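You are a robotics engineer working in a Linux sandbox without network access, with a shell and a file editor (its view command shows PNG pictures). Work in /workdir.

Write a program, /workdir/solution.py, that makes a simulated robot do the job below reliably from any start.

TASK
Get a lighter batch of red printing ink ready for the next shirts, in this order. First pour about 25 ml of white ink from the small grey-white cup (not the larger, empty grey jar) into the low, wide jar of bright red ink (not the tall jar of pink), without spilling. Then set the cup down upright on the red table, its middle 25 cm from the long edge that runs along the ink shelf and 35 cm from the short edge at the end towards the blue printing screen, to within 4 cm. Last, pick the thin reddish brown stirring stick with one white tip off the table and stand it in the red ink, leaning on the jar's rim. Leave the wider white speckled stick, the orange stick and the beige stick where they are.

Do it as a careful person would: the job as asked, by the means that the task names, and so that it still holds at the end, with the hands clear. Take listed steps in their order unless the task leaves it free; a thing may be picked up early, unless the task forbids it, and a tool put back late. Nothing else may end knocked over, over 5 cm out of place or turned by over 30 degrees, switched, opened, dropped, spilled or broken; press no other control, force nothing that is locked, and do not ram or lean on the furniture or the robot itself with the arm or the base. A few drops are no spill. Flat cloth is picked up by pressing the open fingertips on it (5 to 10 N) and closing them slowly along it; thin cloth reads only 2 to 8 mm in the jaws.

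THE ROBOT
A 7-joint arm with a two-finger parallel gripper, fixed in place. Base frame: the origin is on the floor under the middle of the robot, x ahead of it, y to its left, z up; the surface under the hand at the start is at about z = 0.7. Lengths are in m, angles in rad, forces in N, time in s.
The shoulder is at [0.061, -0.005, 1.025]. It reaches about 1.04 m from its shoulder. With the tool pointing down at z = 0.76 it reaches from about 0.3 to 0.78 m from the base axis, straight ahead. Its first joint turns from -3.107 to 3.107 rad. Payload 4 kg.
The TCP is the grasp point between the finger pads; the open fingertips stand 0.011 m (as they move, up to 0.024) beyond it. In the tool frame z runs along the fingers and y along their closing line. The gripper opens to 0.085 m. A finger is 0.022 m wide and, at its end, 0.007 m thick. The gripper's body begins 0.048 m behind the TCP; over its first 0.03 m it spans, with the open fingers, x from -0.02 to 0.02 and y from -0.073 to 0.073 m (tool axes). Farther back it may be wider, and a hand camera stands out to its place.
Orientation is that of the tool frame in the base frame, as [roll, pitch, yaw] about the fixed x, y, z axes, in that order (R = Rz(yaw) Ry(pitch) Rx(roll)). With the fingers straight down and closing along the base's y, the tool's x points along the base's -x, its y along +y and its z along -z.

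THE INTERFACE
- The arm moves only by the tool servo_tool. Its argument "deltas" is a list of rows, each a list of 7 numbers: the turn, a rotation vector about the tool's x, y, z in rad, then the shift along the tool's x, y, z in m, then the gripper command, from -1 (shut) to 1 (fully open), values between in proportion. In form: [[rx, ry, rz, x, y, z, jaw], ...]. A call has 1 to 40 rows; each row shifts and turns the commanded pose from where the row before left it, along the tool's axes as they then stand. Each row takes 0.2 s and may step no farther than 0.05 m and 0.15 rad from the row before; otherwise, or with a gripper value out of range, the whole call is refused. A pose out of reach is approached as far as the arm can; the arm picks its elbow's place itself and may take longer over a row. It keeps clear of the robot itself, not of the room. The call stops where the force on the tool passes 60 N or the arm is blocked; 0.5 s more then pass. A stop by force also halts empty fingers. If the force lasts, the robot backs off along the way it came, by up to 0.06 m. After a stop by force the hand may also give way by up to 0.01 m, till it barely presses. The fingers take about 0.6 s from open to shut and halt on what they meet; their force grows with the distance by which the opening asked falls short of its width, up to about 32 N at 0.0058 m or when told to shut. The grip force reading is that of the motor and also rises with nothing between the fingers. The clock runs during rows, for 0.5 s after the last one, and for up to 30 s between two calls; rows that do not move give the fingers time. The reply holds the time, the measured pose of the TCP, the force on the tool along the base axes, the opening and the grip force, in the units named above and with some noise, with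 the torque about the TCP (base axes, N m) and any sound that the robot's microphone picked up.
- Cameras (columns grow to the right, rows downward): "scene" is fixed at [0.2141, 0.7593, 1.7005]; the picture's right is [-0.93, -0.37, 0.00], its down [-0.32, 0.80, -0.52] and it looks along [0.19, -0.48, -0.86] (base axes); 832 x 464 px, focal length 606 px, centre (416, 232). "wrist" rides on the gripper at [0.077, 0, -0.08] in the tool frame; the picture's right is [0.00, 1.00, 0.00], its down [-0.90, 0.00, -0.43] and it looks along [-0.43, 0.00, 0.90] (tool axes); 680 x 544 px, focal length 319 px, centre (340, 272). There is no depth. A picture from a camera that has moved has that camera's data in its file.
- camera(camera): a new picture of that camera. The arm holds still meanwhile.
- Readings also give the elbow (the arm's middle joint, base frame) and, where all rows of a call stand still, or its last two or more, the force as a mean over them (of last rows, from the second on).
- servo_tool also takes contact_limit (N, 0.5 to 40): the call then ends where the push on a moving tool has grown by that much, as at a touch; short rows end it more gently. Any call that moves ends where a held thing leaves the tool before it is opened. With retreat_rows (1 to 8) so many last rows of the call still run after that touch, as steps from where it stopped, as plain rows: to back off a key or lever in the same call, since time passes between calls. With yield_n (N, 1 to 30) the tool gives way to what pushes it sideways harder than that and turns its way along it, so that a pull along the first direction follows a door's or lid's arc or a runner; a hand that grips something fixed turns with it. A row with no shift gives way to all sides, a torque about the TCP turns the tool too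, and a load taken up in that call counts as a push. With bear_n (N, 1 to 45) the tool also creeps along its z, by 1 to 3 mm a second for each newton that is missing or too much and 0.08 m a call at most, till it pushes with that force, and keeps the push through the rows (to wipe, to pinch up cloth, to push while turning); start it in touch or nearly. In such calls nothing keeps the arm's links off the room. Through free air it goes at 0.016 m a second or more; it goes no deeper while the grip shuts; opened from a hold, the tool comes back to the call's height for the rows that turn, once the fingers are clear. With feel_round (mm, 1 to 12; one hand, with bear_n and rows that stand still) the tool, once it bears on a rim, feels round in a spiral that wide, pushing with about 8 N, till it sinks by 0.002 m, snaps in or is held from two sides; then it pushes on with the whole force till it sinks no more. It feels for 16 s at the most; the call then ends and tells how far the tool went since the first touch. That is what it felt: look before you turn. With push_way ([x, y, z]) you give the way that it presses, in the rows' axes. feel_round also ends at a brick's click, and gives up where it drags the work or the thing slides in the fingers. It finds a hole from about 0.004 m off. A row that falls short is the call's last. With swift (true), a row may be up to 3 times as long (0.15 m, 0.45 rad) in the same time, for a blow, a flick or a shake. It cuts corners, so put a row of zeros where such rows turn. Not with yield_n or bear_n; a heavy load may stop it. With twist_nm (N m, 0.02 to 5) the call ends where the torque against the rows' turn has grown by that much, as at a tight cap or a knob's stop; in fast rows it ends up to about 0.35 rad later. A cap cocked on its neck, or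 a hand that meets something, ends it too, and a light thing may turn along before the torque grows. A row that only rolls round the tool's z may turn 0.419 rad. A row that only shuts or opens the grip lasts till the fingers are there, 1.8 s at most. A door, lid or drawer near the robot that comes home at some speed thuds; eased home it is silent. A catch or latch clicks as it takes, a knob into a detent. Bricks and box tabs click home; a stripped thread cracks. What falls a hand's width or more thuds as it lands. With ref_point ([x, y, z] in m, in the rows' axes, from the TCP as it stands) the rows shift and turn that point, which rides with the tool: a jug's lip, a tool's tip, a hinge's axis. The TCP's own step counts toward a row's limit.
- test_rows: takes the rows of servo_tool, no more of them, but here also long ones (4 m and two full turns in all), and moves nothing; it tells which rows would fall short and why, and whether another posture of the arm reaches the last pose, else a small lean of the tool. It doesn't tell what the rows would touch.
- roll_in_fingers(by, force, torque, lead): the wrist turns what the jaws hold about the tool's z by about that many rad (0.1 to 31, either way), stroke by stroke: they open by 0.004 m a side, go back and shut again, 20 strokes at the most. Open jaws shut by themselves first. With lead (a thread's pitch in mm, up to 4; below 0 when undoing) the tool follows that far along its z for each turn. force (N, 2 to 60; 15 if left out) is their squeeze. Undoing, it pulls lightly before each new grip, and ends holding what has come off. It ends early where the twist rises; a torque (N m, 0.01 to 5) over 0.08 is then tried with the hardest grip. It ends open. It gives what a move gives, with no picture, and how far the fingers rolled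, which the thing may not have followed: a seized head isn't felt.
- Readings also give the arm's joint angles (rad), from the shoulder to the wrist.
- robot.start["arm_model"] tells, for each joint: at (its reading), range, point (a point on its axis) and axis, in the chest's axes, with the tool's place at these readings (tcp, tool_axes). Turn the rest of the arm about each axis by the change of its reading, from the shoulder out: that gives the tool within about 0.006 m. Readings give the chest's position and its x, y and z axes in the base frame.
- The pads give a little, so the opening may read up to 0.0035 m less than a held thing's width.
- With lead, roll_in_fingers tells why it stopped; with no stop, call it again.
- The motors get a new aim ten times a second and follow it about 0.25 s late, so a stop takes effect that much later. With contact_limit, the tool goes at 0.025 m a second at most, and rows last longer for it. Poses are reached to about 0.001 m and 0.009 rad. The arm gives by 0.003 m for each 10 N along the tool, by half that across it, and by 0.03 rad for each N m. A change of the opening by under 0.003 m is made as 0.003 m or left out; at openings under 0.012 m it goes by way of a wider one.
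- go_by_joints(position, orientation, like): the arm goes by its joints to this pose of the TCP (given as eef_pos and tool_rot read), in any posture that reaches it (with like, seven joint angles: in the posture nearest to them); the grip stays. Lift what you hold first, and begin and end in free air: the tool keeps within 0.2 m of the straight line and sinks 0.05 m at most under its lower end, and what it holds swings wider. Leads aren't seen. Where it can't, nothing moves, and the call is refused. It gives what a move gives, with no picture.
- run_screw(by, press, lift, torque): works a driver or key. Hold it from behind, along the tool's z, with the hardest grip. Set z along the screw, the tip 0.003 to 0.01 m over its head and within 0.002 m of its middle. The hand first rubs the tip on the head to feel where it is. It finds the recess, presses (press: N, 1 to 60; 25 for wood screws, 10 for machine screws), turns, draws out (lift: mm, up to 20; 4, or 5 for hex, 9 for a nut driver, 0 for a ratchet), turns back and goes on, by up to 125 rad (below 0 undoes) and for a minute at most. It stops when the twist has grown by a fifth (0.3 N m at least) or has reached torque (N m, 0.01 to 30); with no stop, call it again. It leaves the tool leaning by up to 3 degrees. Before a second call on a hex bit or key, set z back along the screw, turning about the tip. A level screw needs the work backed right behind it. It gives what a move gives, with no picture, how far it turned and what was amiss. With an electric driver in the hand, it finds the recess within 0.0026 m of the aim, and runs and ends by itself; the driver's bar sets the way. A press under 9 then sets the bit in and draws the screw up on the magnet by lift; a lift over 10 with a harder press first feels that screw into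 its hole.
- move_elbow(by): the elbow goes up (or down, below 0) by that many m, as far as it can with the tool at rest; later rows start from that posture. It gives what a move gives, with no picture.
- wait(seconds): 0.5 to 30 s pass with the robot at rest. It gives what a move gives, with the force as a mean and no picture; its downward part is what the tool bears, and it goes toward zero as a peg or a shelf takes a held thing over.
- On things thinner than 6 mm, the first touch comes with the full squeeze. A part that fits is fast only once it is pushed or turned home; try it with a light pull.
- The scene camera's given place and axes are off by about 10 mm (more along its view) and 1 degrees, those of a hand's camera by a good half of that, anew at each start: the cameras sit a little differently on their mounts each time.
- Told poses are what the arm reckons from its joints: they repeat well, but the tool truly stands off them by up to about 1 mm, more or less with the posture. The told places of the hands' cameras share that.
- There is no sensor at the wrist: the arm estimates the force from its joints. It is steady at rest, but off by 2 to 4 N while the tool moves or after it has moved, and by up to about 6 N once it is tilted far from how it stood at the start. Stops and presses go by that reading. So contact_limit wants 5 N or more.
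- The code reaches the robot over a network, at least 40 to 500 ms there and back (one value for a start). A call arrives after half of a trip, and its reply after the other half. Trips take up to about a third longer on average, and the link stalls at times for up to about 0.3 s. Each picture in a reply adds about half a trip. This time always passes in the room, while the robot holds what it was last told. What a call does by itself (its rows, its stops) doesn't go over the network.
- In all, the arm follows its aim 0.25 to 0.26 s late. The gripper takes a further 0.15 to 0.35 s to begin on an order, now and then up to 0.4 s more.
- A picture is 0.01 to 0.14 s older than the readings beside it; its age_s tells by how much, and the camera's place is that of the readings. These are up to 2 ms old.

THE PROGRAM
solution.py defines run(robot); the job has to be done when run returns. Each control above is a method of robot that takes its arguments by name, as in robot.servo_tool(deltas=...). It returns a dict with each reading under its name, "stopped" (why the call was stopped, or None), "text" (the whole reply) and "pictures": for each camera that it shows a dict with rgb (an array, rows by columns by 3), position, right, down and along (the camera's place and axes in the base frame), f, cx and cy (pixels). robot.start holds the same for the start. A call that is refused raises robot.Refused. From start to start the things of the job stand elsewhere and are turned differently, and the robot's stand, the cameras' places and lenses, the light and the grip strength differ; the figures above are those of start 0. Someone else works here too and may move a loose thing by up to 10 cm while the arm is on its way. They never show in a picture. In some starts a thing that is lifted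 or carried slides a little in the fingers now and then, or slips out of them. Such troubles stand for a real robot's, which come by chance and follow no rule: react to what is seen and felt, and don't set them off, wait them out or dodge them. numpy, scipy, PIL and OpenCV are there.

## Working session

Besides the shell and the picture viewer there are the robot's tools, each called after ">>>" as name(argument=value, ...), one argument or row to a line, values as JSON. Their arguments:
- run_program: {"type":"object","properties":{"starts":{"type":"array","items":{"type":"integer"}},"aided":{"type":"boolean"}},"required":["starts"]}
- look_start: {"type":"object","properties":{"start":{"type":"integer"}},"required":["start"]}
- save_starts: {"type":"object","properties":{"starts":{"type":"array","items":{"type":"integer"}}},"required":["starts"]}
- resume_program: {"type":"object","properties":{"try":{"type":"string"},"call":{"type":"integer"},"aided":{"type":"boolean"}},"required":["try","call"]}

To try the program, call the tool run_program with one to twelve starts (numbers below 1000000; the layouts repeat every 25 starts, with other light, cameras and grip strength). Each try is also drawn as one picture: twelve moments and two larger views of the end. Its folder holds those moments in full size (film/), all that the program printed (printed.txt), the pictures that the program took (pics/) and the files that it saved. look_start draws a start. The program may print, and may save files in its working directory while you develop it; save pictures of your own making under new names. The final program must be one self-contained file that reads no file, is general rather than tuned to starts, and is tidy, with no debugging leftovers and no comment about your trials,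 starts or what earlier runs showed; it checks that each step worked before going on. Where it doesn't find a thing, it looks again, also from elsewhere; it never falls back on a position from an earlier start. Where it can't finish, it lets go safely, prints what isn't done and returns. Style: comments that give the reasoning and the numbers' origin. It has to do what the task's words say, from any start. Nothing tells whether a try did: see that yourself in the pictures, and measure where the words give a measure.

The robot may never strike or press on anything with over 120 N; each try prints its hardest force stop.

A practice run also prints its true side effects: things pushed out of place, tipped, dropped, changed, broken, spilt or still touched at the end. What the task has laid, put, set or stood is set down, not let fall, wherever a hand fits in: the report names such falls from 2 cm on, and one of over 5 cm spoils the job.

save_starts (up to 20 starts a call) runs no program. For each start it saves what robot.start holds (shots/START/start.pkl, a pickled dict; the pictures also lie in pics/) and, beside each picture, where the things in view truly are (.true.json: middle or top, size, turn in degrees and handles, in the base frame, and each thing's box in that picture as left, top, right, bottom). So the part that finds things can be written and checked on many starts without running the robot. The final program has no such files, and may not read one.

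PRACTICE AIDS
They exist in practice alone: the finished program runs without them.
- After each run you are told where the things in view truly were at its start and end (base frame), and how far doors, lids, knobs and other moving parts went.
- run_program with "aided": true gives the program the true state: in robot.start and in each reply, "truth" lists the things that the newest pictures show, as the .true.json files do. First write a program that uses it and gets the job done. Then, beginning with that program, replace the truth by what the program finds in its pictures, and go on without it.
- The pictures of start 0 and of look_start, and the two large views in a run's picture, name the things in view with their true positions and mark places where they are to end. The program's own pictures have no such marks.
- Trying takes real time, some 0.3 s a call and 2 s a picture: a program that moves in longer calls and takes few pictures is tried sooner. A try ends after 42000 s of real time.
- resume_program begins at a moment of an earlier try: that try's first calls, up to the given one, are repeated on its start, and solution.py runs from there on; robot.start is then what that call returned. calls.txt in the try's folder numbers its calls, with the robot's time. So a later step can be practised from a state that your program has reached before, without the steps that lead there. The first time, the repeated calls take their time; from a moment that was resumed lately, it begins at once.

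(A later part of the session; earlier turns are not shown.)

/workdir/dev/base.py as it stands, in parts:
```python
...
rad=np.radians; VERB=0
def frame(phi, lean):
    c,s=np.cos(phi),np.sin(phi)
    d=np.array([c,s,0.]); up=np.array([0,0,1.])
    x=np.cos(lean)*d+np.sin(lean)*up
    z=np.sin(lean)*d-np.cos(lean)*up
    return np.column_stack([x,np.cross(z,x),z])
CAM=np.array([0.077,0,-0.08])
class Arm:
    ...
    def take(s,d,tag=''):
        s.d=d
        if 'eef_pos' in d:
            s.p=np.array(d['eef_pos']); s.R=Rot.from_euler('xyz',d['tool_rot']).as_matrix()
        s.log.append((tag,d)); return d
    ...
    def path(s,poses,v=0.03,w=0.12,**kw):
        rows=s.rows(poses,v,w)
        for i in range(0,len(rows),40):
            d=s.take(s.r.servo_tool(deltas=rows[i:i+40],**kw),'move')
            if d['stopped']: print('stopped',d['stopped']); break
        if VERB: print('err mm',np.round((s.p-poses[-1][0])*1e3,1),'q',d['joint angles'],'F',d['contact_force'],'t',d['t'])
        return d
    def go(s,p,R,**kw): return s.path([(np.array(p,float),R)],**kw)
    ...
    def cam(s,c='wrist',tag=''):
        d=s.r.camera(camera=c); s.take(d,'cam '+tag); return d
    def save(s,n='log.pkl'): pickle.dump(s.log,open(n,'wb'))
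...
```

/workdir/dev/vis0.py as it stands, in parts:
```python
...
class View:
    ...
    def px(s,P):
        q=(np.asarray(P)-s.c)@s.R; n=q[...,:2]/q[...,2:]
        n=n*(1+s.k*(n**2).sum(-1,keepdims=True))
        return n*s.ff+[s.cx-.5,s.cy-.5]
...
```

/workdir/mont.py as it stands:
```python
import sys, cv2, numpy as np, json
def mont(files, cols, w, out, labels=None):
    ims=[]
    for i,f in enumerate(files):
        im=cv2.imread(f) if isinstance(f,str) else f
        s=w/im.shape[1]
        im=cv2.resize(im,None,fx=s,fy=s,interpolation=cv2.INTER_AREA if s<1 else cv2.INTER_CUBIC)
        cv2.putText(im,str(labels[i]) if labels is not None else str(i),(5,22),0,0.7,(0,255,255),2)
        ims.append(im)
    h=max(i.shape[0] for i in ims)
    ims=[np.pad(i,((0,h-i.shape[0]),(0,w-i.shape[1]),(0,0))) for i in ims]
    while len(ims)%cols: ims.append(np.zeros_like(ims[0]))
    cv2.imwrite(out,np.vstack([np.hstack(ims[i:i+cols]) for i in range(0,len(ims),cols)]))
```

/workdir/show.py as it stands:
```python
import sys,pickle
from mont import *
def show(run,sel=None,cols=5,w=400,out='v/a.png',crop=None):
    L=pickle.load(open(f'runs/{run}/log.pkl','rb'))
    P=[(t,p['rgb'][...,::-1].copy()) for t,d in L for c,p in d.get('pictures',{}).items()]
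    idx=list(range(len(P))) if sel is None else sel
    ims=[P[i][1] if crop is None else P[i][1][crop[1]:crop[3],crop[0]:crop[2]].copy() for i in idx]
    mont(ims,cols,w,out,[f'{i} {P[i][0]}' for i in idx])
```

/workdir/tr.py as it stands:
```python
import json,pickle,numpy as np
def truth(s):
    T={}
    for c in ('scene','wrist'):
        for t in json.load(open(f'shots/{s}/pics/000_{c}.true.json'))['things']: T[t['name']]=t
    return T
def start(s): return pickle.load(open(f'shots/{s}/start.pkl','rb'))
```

View /workdir/v/a.png

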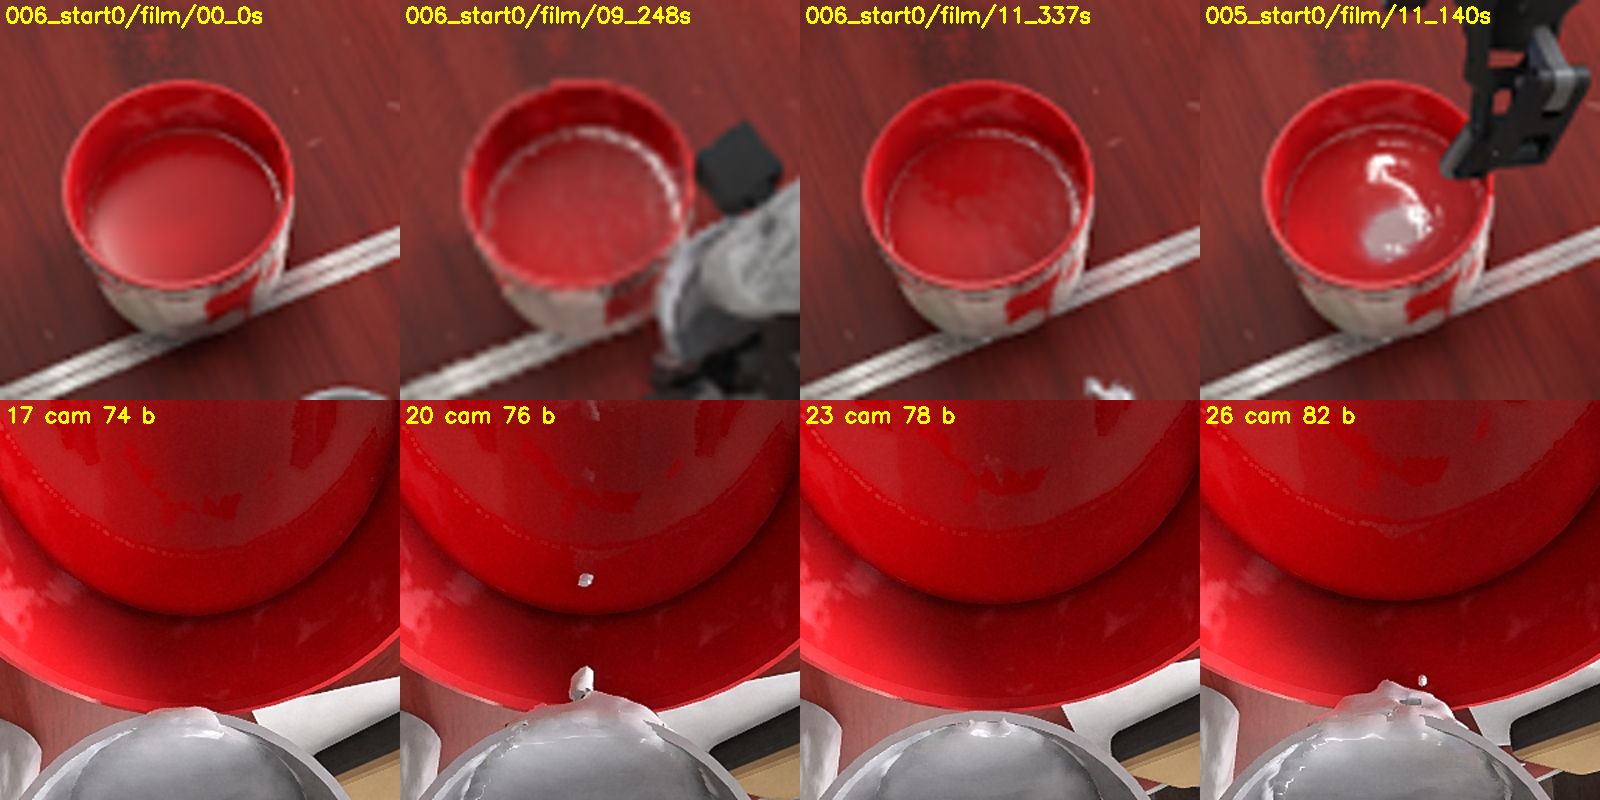

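```bash
cd /workdir; cat > t5.py <<'E'
import sys; sys.path.insert(0,'dev')
from vis0 import *
from tr import *
from mont import mont
SP=[(0,s*y,z,r) for s in(1,-1) for y,z,r in((0.047,0.0,0.013),(0.048,-0.018,0.014),(0.054,-0.04,0.02),(0.05,-0.065,0.025))]+[(0,0,-0.08,0.036),(0,0,-0.115,0.042)]+[(0,0,z,0.05) for z in(-0.16,-0.21,-0.26,-0.31)]+[(0.08,0,-0.09,0.033),(0.055,0,-0.125,0.03)]+[(-0.055,y,-0.165,0.028) for y in(-0.028,0.028)]
ims=[]
for s in (4,7,12,6):
    d=start(s); v=View(d['pictures']['scene']); R=Rot.from_euler('xyz',d['tool_rot']).as_matrix(); p=np.array(d['eef_pos'])
    c=v.px(p+R@[0,0,-0.08]).astype(int); im=np.pad(v.rgb[...,::-1],((150,150),(150,150),(0,0)))[c[1]+20:c[1]+280,c[0]+20:c[0]+280]
    im=cv2.resize(im,None,fx=2,fy=2,interpolation=cv2.INTER_CUBIC); im=(255*(im/255.)**0.7).astype(np.uint8)
    for x,y,z,r in SP:
        P=p+R@[x,y,z]; u=(v.px(P)-c+130)*2; cv2.circle(im,tuple(u.astype(int)),int(2*r*v.f/((P-v.c)@v.R[:,2])),(0,255,0),1)
    ims.append(im)
mont(ims,4,480,'v/a.png')
E
python3 t5.py
```

```text
(no output)
```

View /workdir/v/a.png

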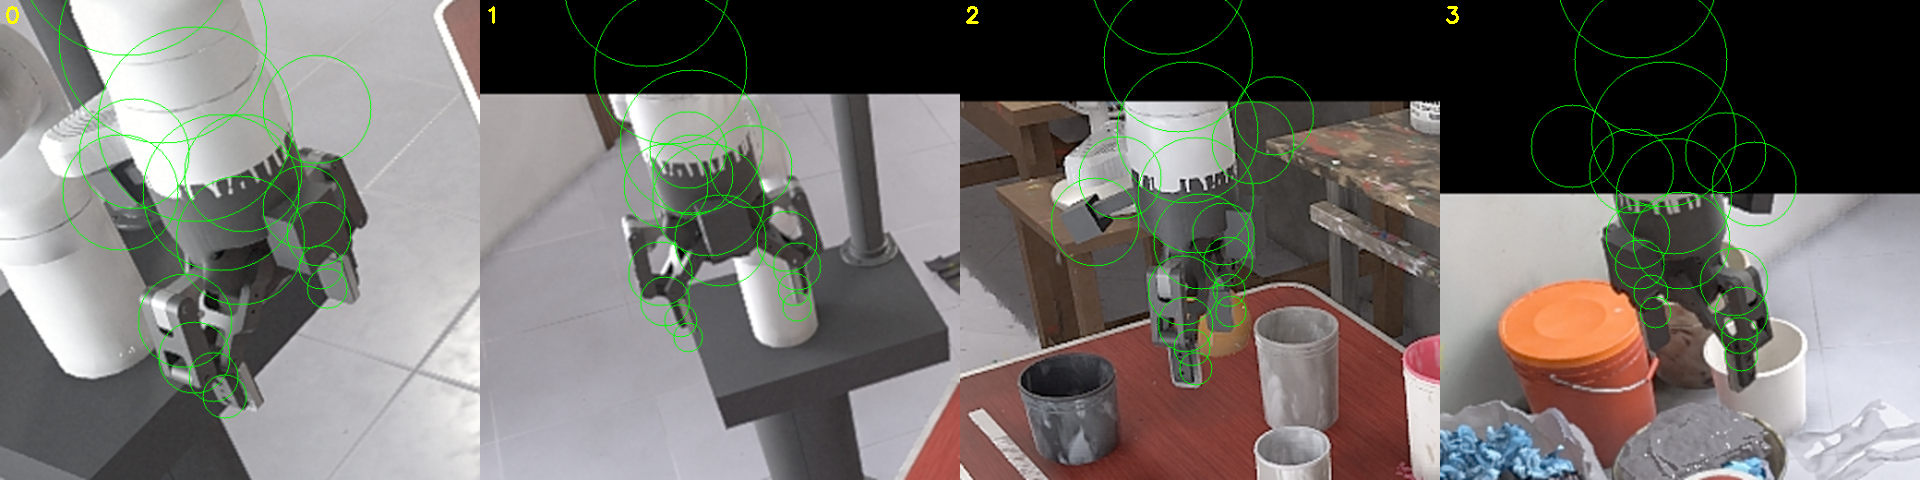

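```bash
cd /workdir; cat > dev/e5.py <<'E'
def run(robot):
    a=Arm(robot)
    T={t['name']:t for t in robot.start['truth'] if not(t['name']=='stirring stick' and t['centre'][2]>0.71)}
    cup=np.array(T['white mixing cup']['centre']); jar=np.array(T['red ink jar']['centre'])
    tb=T['folding table']; yaw=rad(tb['yaw']); U=np.array([np.cos(yaw),np.sin(yaw),0]); Vv=np.array([-np.sin(yaw),np.cos(yaw),0]); O=np.array(tb['top'])
    stick=O+0.21*U-0.108*Vv
    up=np.array([0,0,1.]); LOOK=np.array([-0.43,0,0.903])
    pickle.dump(dict(cup=cup,jar=jar,U=U,V=Vv,O=O,stick=stick),open('truth.pkl','wb'))
    try:
        mid=O-0.12*U+0.09*Vv; az0=np.arctan2(mid[1],mid[0])
        first=True
        for daz,r,z,lean in ((-50,0.45,1.32,32),(-18,0.58,1.2,25),(12,0.40,1.3,32),(40,0.56,1.2,25)):
            az=az0+rad(daz); R=frame(az,rad(lean)); p=np.array([r*np.cos(az),r*np.sin(az),z])-R@CAM
            if first:
                a.take(robot.go_by_joints(position=list(p),orientation=list(Rot.from_matrix(R).as_euler('xyz')),like=[az,0,0,1.5,0,1.1,0])); first=False; print(a.d['joint angles'],a.d['t'])
            else: a.go(p,R,v=0.045,w=0.14)
            a.cam(tag='survey')
        for name,tgt,vs in (('cup',cup,((-70,25,0.28),(0,12,0.28),(70,25,0.28))),('jar',jar,((0,25,0.28),)),('stick',stick,((0,25,0.22),))):
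          az=np.arctan2(tgt[1],tgt[0])
          for phi,lean,dist in vs:
            R=frame(az+rad(phi),rad(lean)); c=np.array([*tgt[:2],0.794])-R@LOOK*dist
            a.go(c-R@CAM,R,v=0.045,w=0.14); a.cam(tag=name)
    finally: a.save()
E
cat dev/base.py dev/e5.py | sed 's/VERB=0/VERB=1/' > solution.py
```

```text
(no output)
```

>>> run_program(
  starts=[1,3,4,6,8,9],
  aided=true,
)

```text
start 1: the program ran to its end; ended at 35 s after 18 calls; force stops 0; side effects: none; picture: runs/007_start1/film.png
truly, at the start (base frame, m): white mixing cup middle [0.342, 0.516, 0.747], turned -41.0 degrees; red ink jar middle [0.418, 0.387, 0.743], turned -141.0 degrees; folding table top [0.403, 0.332, 0.7], turned -45.0 degrees; stirring stick middle [0.476, 0.108, 0.702], turned -45.0 degrees
truly, at the end (base frame, m): white mixing cup middle [0.342, 0.516, 0.747], turned -41.0 degrees; red ink jar middle [0.418, 0.387, 0.743], turned -141.0 degrees; folding table top [0.403, 0.332, 0.7], turned -45.0 degrees; stirring stick middle [0.476, 0.108, 0.702], turned -45.0 degrees; oil pouch middle [0.739, 0.197, 0.802], turned -45.0 degrees; stirring stick middle [0.704, 0.413, 0.757], turned -86.0 degrees
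[-0.126, -0.26, -0.103, 1.695, -0.051, 1.147, 0.054] 7.8
err mm [-0.5 -0.4  2.9] q [0.215, 0.169, -0.543, 1.625, 0.183, 0.944, -0.225] F [1.2, -1.0, 0.5] t 10.9
err mm [ 0.6  0.3 -1.5] q [0.375, -0.38, -0.56, 1.773, -0.311, 1.138, 0.197] F [0.4, 1.5, 0.9] t 14.3
err mm [-1.  -1.  -0.4] q [0.986, 0.414, -1.127, 1.517, 0.618, 1.082, -0.602] F [-0.2, 1.0, 0.3] t 18.2
err mm [-0.5  1.4 -0.4] q [1.141, 0.738, -0.426, 1.18, 0.724, 1.396, -1.883] F [0.0, -0.3, 0.5] t 22.8
err mm [-0.4  0.1  0. ] q [0.632, 0.74, -0.88, 1.299, 0.675, 1.168, -0.546] F [0.6, 1.6, 0.1] t 25.7
err mm [0.2 0.2 0.5] q [0.23, 1.025, -1.374, 1.286, 0.679, 1.243, 0.812] F [0.3, 2.9, -0.4] t 28.6
err mm [ 0.2 -1.   0.4] q [0.208, 0.38, -0.857, 1.909, 0.67, 0.639, -0.707] F [0.0, 1.7, 0.2] t 31.9
err mm [ 0.8 -0.   0.7] q [-0.281, 0.229, -0.632, 2.295, 0.66, 0.274, -0.686] F [-0.3, -0.4, 1.9] t 34.4

start 3: the program ran to its end; ended at 33 s after 18 calls; force stops 0; side effects: none; picture: runs/007_start3/film.png
truly, at the start (base frame, m): white mixing cup middle [0.348, -0.009, 0.747], turned -161.0 degrees; red ink jar middle [0.506, -0.102, 0.743], turned -138.0 degrees; folding table top [0.47, -0.15, 0.7], turned -90.0 degrees; stirring stick middle [0.362, -0.36, 0.702], turned -90.0 degrees; open mixing tub middle [0.39, 0.325, 0.748], turned -90.0 degrees; sponge middle [0.322, 0.135, 0.718]; empty grey jar middle [0.643, 0.215, 0.766], turned -90.0 degrees; paper sheet middle [0.335, 0.122, 0.7], its own corners [[0.215, 0.129, 0.7], [0.304, 0.006, 0.7], [0.455, 0.115, 0.7], [0.366, 0.238, 0.7]], 100% lying open; spray head middle [0.65, 0.46, 0.788], turned -90.0 degrees; flat stick middle [0.314, 0.368, 0.702], turned 1.0 degrees
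truly, at the end (base frame, m): white mixing cup middle [0.348, -0.009, 0.747], turned -161.0 degrees; red ink jar middle [0.506, -0.102, 0.743], turned -138.0 degrees; folding table top [0.47, -0.15, 0.7], turned -90.0 degrees; stirring stick middle [0.362, -0.36, 0.702], turned -90.0 degrees; oil pouch middle [0.612, -0.483, 0.802], turned -90.0 degrees; stirring stick middle [0.74, -0.306, 0.757], turned -131.0 degrees
truly, parts that move: sprayer trigger turns from 0 (shut) to 20 (open) degrees: -0 at the start, -0 to -0 on the way, -0 at the end
[-0.956, -0.199, 0.136, 1.655, -0.07, 1.134, 0.182] 7.5
err mm [-0.1 -0.5 -0.1] q [-0.613, 0.129, -0.211, 1.66, 0.016, 0.92, 0.035] F [-1.6, 0.5, -1.6] t 10.5
err mm [ 0.4 -0.3  1.3] q [-0.384, -0.41, -0.284, 1.819, -0.265, 1.18, 0.279] F [-0.8, 1.0, -0.8] t 13.5
err mm [ 0.2  1.2 -0.7] q [-0.105, 0.215, -1.033, 1.665, 0.346, 0.962, -0.372] F [0.0, 1.3, 0.6] t 16.0
err mm [-0.6 -0.8 -1.1] q [-0.089, 0.115, -0.689, 2.152, 0.553, 1.098, -2.155] F [-1.8, 1.0, 0.1] t 19.8
err mm [-1.   0.4  0.3] q [0.061, -0.093, 0.094, 2.231, 0.005, 0.787, 0.007] F [-0.4, 1.4, -0.3] t 23.7
err mm [ 0.  -0.4 -0.6] q [-0.044, 0.073, 0.621, 2.178, -0.52, 1.094, 2.149] F [-1.2, -1.2, 0.3] t 26.9
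err mm [0.6 0.  0.7] q [0.586, 0.134, 0.937, 2.145, -0.344, 0.504, 0.393] F [0.1, 1.4, -1.2] t 29.9
err mm [-0.8  1.5  0.6] q [-0.26, 0.305, 0.822, 2.227, -0.915, 0.405, 1.025] F [-0.3, 2.2, -0.3] t 33.1

start 4: the program ran to its end; ended at 34 s after 18 calls; force stops 0; side effects: none; picture: runs/007_start4/film.png
truly, at the start (base frame, m): white mixing cup middle [0.566, 0.543, 0.747], turned 36.0 degrees; red ink jar middle [0.68, 0.412, 0.743], turned 73.0 degrees; folding table top [0.615, 0.332, 0.7], turned -45.0 degrees; stirring stick middle [0.688, 0.108, 0.702], turned -45.0 degrees
truly, at the end (base frame, m): white mixing cup middle [0.566, 0.543, 0.747], turned 36.0 degrees; red ink jar middle [0.68, 0.412, 0.743], turned 73.0 degrees; folding table top [0.615, 0.332, 0.7], turned -45.0 degrees; stirring stick middle [0.688, 0.108, 0.702], turned -45.0 degrees; oil pouch middle [0.951, 0.197, 0.802], turned -45.0 degrees; stirring stick middle [0.917, 0.413, 0.757], turned -86.0 degrees
[-0.211, -0.258, 0.026, 1.693, -0.014, 1.15, 0.047] 8.3
err mm [ 0.5 -0.5  1.2] q [0.096, 0.136, -0.368, 1.655, 0.101, 0.922, -0.131] F [0.4, 0.3, -0.6] t 11.4
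err mm [ 0.2  0.9 -1.5] q [0.262, -0.379, -0.487, 1.78, -0.255, 1.15, 0.157] F [0.5, 0.5, 1.4] t 14.7
err mm [-1.2  0.4  0.9] q [0.757, 0.354, -1.08, 1.555, 0.543, 1.042, -0.552] F [0.2, -0.3, 1.2] t 17.3
err mm [-9.6 -1.9  0.4] q [1.042, 1.239, -0.307, 0.061, 0.738, 1.775, -1.374] F [-0.2, 0.6, -1.2] t 21.9
err mm [ 0.5 -0.2  0.7] q [0.763, 1.127, -0.532, 0.271, 0.515, 1.566, -0.134] F [-0.3, -0.2, 0.4] t 24.9
err mm [-0.3 -0.4  0.4] q [0.532, 1.213, -0.899, 0.215, 0.431, 1.655, 1.22] F [1.2, -0.6, 1.1] t 27.8
err mm [ 0.4 -0.7  1.4] q [0.393, 0.77, -0.436, 1.119, 0.447, 0.899, -0.316] F [0.1, 0.5, 0.8] t 31.1
err mm [-0.8  1.2 -1. ] q [-0.051, 0.588, -0.342, 1.667, 0.424, 0.506, -0.372] F [-1.0, 0.9, 0.7] t 33.6

start 6: the program crashed; ended at 0 s after 1 calls; force stops 0; side effects: none; picture: runs/007_start6/film.png
truly, at the start (base frame, m): white mixing cup middle [0.592, 0.132, 0.747], turned -8.0 degrees; red ink jar middle [0.498, -0.067, 0.743], turned 147.0 degrees; folding table top [0.47, -0.1, 0.7], turned -90.0 degrees; stirring stick middle [0.362, -0.31, 0.702], turned -90.0 degrees; red jar top [0.498, -0.067, 0.704], turned 147.0 degrees; oil pouch middle [0.612, -0.433, 0.802], turned -90.0 degrees; stirring stick middle [0.74, -0.256, 0.757], turned -131.0 degrees
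truly, at the end (base frame, m): white mixing cup middle [0.592, 0.132, 0.747], turned -8.0 degrees; red ink jar middle [0.498, -0.067, 0.743], turned 147.0 degrees; folding table top [0.47, -0.1, 0.7], turned -90.0 degrees; stirring stick middle [0.362, -0.31, 0.702], turned -90.0 degrees; red jar top [0.498, -0.067, 0.704], turned 147.0 degrees; oil pouch middle [0.612, -0.433, 0.802], turned -90.0 degrees; stirring stick middle [0.74, -0.256, 0.757], turned -131.0 degrees
Traceback (most recent call last):
  File "solution.py", line 60, in run
    a.take(robot.go_by_joints(position=list(p),orientation=list(Rot.from_matrix(R).as_euler('xyz')),like=[az,0,0,1.5,0,1.1,0])); first=False; print(a.d['joint angles'],a.d['t'])
           ~~~~~~~~~~~~~~~~~~^^^^^^^^^^^^^^^^^^^^^^^^^^^^^^^^^^^^^^^^^^^^^^^^^^^^^^^^^^^^^^^^^^^^^^^^^^^^^^^^^^^^^^^^^^^^^^^^^
Refused: it found no way there; nothing moved

start 8: the program ran to its end; ended at 35 s after 18 calls; force stops 0; side effects: none; picture: runs/007_start8/film.png
truly, at the start (base frame, m): white mixing cup middle [0.365, 0.2, 0.747], turned -40.0 degrees; red ink jar middle [0.498, 0.359, 0.743], turned 22.0 degrees; folding table top [0.474, 0.262, 0.7], turned -45.0 degrees; stirring stick middle [0.546, 0.037, 0.702], turned -45.0 degrees; red jar top [0.498, 0.359, 0.704], turned 22.0 degrees
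truly, at the end (base frame, m): white mixing cup middle [0.365, 0.2, 0.747], turned -40.0 degrees; red ink jar middle [0.498, 0.359, 0.743], turned 22.0 degrees; folding table top [0.474, 0.262, 0.7], turned -45.0 degrees; stirring stick middle [0.546, 0.037, 0.702], turned -45.0 degrees; red jar top [0.498, 0.359, 0.704], turned 22.0 degrees; oil pouch middle [0.809, 0.127, 0.802], turned -45.0 degrees; stirring stick middle [0.775, 0.342, 0.757], turned -86.0 degrees
truly, parts that move: sprayer trigger turns from 0 (shut) to 20 (open) degrees: -0 at the start, -0 to -0 on the way, -0 at the end
[-0.291, -0.26, -0.073, 1.693, -0.063, 1.148, 0.089] 7.5
err mm [-0.1  1.7  0.4] q [0.054, 0.155, -0.508, 1.646, 0.15, 0.927, -0.185] F [0.6, -2.1, 0.6] t 10.3
err mm [-0.5 -1.4  0.3] q [0.234, -0.4, -0.517, 1.778, -0.312, 1.164, 0.225] F [1.6, 0.4, 0.2] t 13.3
err mm [1.3 1.7 0.2] q [0.787, 0.394, -1.145, 1.543, 0.6, 1.066, -0.602] F [1.2, 0.9, 0.3] t 16.8
err mm [-0.7 -0.6 -0.4] q [0.613, 0.293, -0.531, 1.936, 0.621, 1.168, -2.168] F [-0.2, -1.0, 0.3] t 21.4
err mm [0.5 0.6 0. ] q [-0.382, 0.269, -1.166, 2.011, 0.396, 0.852, -0.482] F [0.8, -0.5, 0.5] t 24.7
err mm [-0.1 -0.1 -0.8] q [-0.846, 0.841, -1.665, 1.995, 0.571, 1.016, 0.728] F [1.0, 0.5, 0.3] t 28.0
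err mm [0.  0.6 1.2] q [0.237, 0.417, -0.651, 1.792, 0.552, 0.637, -0.557] F [0.9, -0.6, 0.1] t 31.1
err mm [ 0.6 -0.2 -0.8] q [-0.281, 0.325, -0.44, 2.136, 0.524, 0.305, -0.51] F [1.0, -1.3, -0.1] t 33.9

start 9: the program ran to its end; ended at 36 s after 18 calls; force stops 0; side effects: none; picture: runs/007_start9/film.png
truly, at the start (base frame, m): white mixing cup middle [0.346, 0.564, 0.747], turned -133.0 degrees; red ink jar middle [0.423, 0.457, 0.743], turned -147.0 degrees; folding table top [0.368, 0.368, 0.7], turned -45.0 degrees; stirring stick middle [0.44, 0.143, 0.702], turned -45.0 degrees; oil pouch middle [0.703, 0.233, 0.802], turned -45.0 degrees
truly, at the end (base frame, m): white mixing cup middle [0.346, 0.564, 0.747], turned -133.0 degrees; red ink jar middle [0.423, 0.457, 0.743], turned -147.0 degrees; folding table top [0.368, 0.368, 0.7], turned -45.0 degrees; stirring stick middle [0.44, 0.143, 0.702], turned -45.0 degrees; oil pouch middle [0.703, 0.233, 0.802], turned -45.0 degrees; stirring stick middle [0.669, 0.448, 0.757], turned -86.0 degrees
[0.061, -0.257, -0.049, 1.691, -0.009, 1.15, 0.002] 7.6
err mm [ 1.3 -0.8  2.9] q [0.374, 0.168, -0.461, 1.623, 0.173, 0.934, -0.229] F [1.3, -1.2, 0.8] t 11.0
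err mm [-0.2 -1.5  0.4] q [0.665, -0.328, -0.476, 1.758, -0.187, 1.121, 0.063] F [1.5, -0.3, 1.1] t 14.3
err mm [-0.5  0.1 -0.7] q [1.407, 0.278, -0.56, 1.517, 0.302, 0.977, -0.358] F [3.3, 0.3, 1.7] t 18.0
err mm [-0.2  2.1 -0.8] q [1.386, 0.806, 0.054, 0.979, 0.407, 1.363, -1.635] F [1.0, -0.8, 0.8] t 22.9
err mm [-0.   0.1  0.7] q [0.918, 0.726, -0.396, 1.108, 0.323, 1.147, -0.278] F [1.0, 1.8, 0.4] t 26.1
err mm [ 0.3 -0.4  0.1] q [0.466, 0.894, -0.899, 1.096, 0.281, 1.206, 1.096] F [1.3, 1.5, 1.8] t 29.4
err mm [ 0.2 -0.2  0.6] q [0.71, 0.394, -0.297, 1.744, 0.304, 0.609, -0.354] F [-0.1, 0.1, 1.2] t 32.9
err mm [-1.3  0.4 -1.4] q [0.272, 0.134, -0.119, 2.381, 0.206, 0.192, -0.265] F [2.4, 0.5, 1.8] t 35.5
```

```bash
cd /workdir; ls runs
```

```text
002_start1
003_start0
004_start0
005_start0
006_start0
007_start1
007_start3
007_start4
007_start6
007_start8
007_start9
```

```bash
cd /workdir; python3 -c "
from show import *
show('007_start9',[2,3,4,5,10],5,400,out='v/a.png'); show('007_start4',[2,3,4,5,10],5,400,out='v/b.png'); show('007_start3',[2,3,4,5,10],5,400,out='v/c.png')
cv2.imwrite('v/a.png',np.vstack([cv2.imread(f'v/{k}.png') for k in 'abc']))"
```

```text
(no output)
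```

View /workdir/v/a.png

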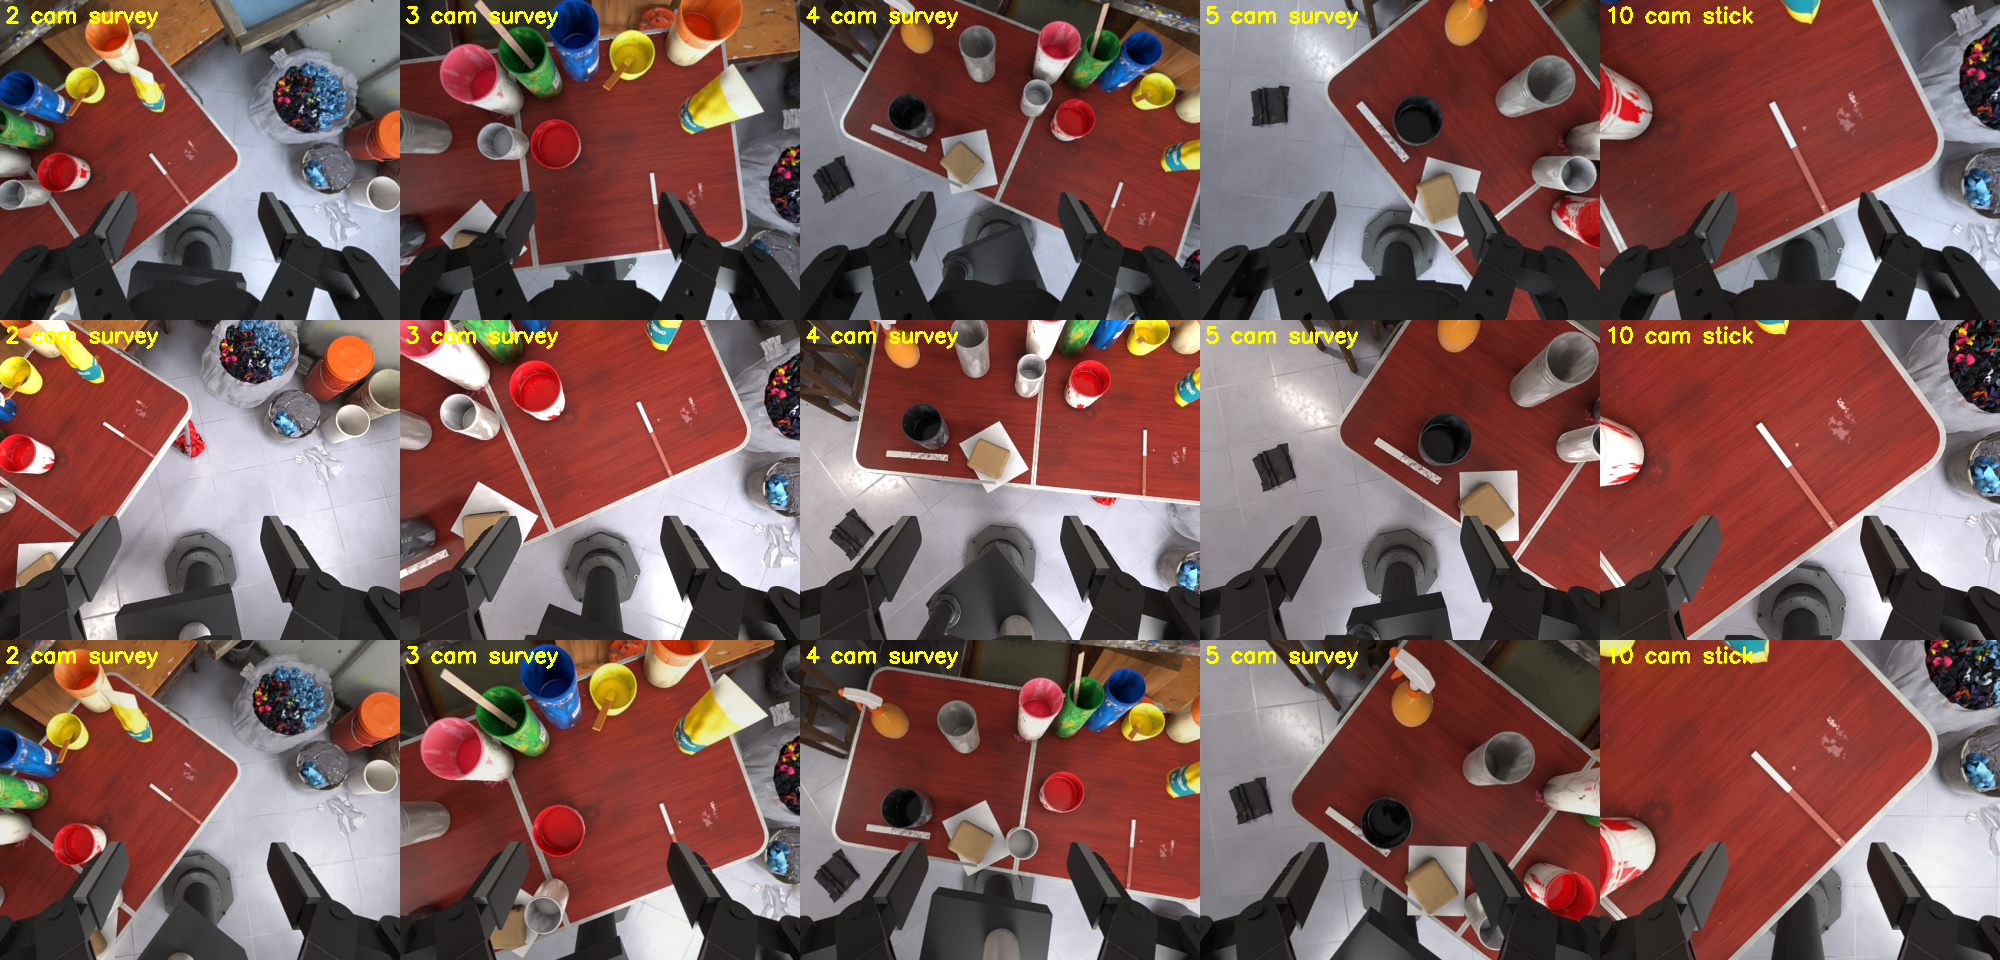

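```bash
cd /workdir; cat > t6.py <<'E'
import sys; sys.path.insert(0,'dev')
from vis0 import *
from tr import *
for s in range(13):
    d=start(s); v=View(d['pictures']['wrist']); R=Rot.from_euler('xyz',d['tool_rot']).as_matrix(); p=np.array(d['eef_pos'])
    tb=truth(s)['folding table']; a=np.radians(tb['yaw']); U=np.array([np.cos(a),np.sin(a),0]); W=np.array([-np.sin(a),np.cos(a),0])
    uu,vv=np.meshgrid(np.arange(0.05,0.44,0.005),np.arange(-0.19,0.08,0.005)); P=tb['top']+uu[...,None]*U+vv[...,None]*W
    o=[]
    for c in ('wrist','scene'):
        w=View(d['pictures'][c]); uv=w.px(P).reshape(-1,2); ok=(uv>0).all(1)&(uv<np.array(w.rgb.shape[1::-1])-1).all(1)
        px=cv2.GaussianBlur(w.rgb,(0,0),0.8)[uv[ok,1].astype(int),uv[ok,0].astype(int)].astype(float)+1
        px=px[px[:,0]>1.25*px[:,1]]
        a1=np.log(px[:,0]/np.sqrt(px[:,1]*px[:,2])); b1=np.log(px[:,1]/px[:,2])
        o.append(f"{c} R {np.percentile(px[:,0],[3,50,97]).round()} a {np.percentile(a1,[3,50,97]).round(2)} b {np.percentile(b1,[3,50,97]).round(2)}")
    print(s,np.round(R.T@(v.c-p),3),np.round(R.T@v.R[:,2],2),v.rgb.shape,o[0],'|',o[1])
E
python3 t6.py
```

```text
0 [ 0.076 -0.001 -0.08 ] [-0.43  0.    0.9 ] (544, 680, 3) wrist R [124. 144. 159.] a [0.77 1.01 1.15] b [0.07 0.12 0.17] | scene R [120. 136. 148.] a [0.65 0.97 1.06] b [0.04 0.1  0.14]
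1 [ 0.078 -0.001 -0.08 ] [-0.43 -0.    0.9 ] (544, 680, 3) wrist R [130. 148. 162.] a [0.84 1.09 1.17] b [0.07 0.13 0.17] | scene R [138. 161. 182.] a [0.35 0.52 1.02] b [0.   0.02 1.43]
2 [ 0.076  0.    -0.08 ] [-0.43 -0.    0.9 ] (544, 680, 3) wrist R [117. 148. 161.] a [0.61 1.06 1.17] b [0.1  0.15 0.19] | scene R [132. 146. 159.] a [0.87 1.12 1.18] b [0.1  0.15 0.18]
3 [ 0.076 -0.001 -0.08 ] [-0.43 -0.    0.9 ] (544, 680, 3) wrist R [139. 156. 180.] a [0.99 1.06 3.11] b [-0.47  0.15  0.18] | scene R [127. 144. 162.] a [0.72 1.08 1.17] b [0.07 0.15 0.2 ]
4 [ 0.078 -0.    -0.08 ] [-0.43  0.    0.9 ] (544, 680, 3) wrist R [136. 157. 176.] a [0.7  1.14 1.21] b [0.07 0.16 0.22] | scene R [127. 143. 157.] a [0.68 1.11 1.19] b [0.11 0.17 0.21]
5 [ 0.077  0.001 -0.08 ] [-0.43  0.    0.9 ] (544, 680, 3) wrist R [ 47. 145. 162.] a [0.31 1.02 1.13] b [0.06 0.13 0.17] | scene R [134. 152. 166.] a [0.75 1.02 1.16] b [0.07 0.13 0.19]
6 [ 0.077  0.001 -0.08 ] [-0.43 -0.    0.9 ] (544, 680, 3) wrist R [152. 172. 192.] a [0.75 1.02 1.12] b [0.09 0.14 0.18] | scene R [131. 149. 167.] a [0.61 0.92 1.05] b [0.03 0.09 0.14]
7 [ 0.076 -0.001 -0.08 ] [-0.43  0.    0.9 ] (544, 680, 3) wrist R [117. 132. 147.] a [0.73 1.07 1.17] b [0.05 0.12 0.17] | scene R [136. 151. 164.] a [0.73 1.07 1.12] b [0.07 0.13 0.16]
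8 [ 0.078  0.001 -0.08 ] [-0.43  0.    0.9 ] (544, 680, 3) wrist R [128. 144. 156.] a [0.78 1.04 1.19] b [0.08 0.13 0.19] | scene R [122. 136. 149.] a [0.7  1.03 1.11] b [0.04 0.11 0.15]
9 [ 0.075 -0.    -0.078] [-0.43  0.    0.9 ] (544, 680, 3) wrist R [121. 142. 156.] a [0.76 1.02 1.12] b [0.05 0.11 0.17] | scene R [123. 158. 191.] a [0.26 0.55 0.93] b [-0.02  0.01  0.09]
10 [ 0.08  -0.001 -0.079] [-0.43  0.    0.9 ] (544, 680, 3) wrist R [127. 142. 157.] a [0.84 1.09 1.22] b [0.1  0.16 0.22] | scene R [134. 150. 165.] a [0.67 0.95 1.05] b [0.04 0.1  0.14]
11 [ 0.076 -0.    -0.08 ] [-0.43  0.    0.9 ] (544, 680, 3) wrist R [133. 153. 167.] a [0.65 1.03 1.14] b [0.07 0.12 0.17] | scene R [133. 151. 166.] a [0.8  1.12 1.21] b [0.09 0.15 0.21]
12 [ 0.078  0.001 -0.08 ] [-0.43  0.    0.9 ] (544, 680, 3) wrist R [108. 135. 148.] a [0.63 1.02 1.15] b [0.04 0.11 0.16] | scene R [106. 129. 148.] a [0.84 1.17 1.24] b [0.11 0.16 0.2 ]
```

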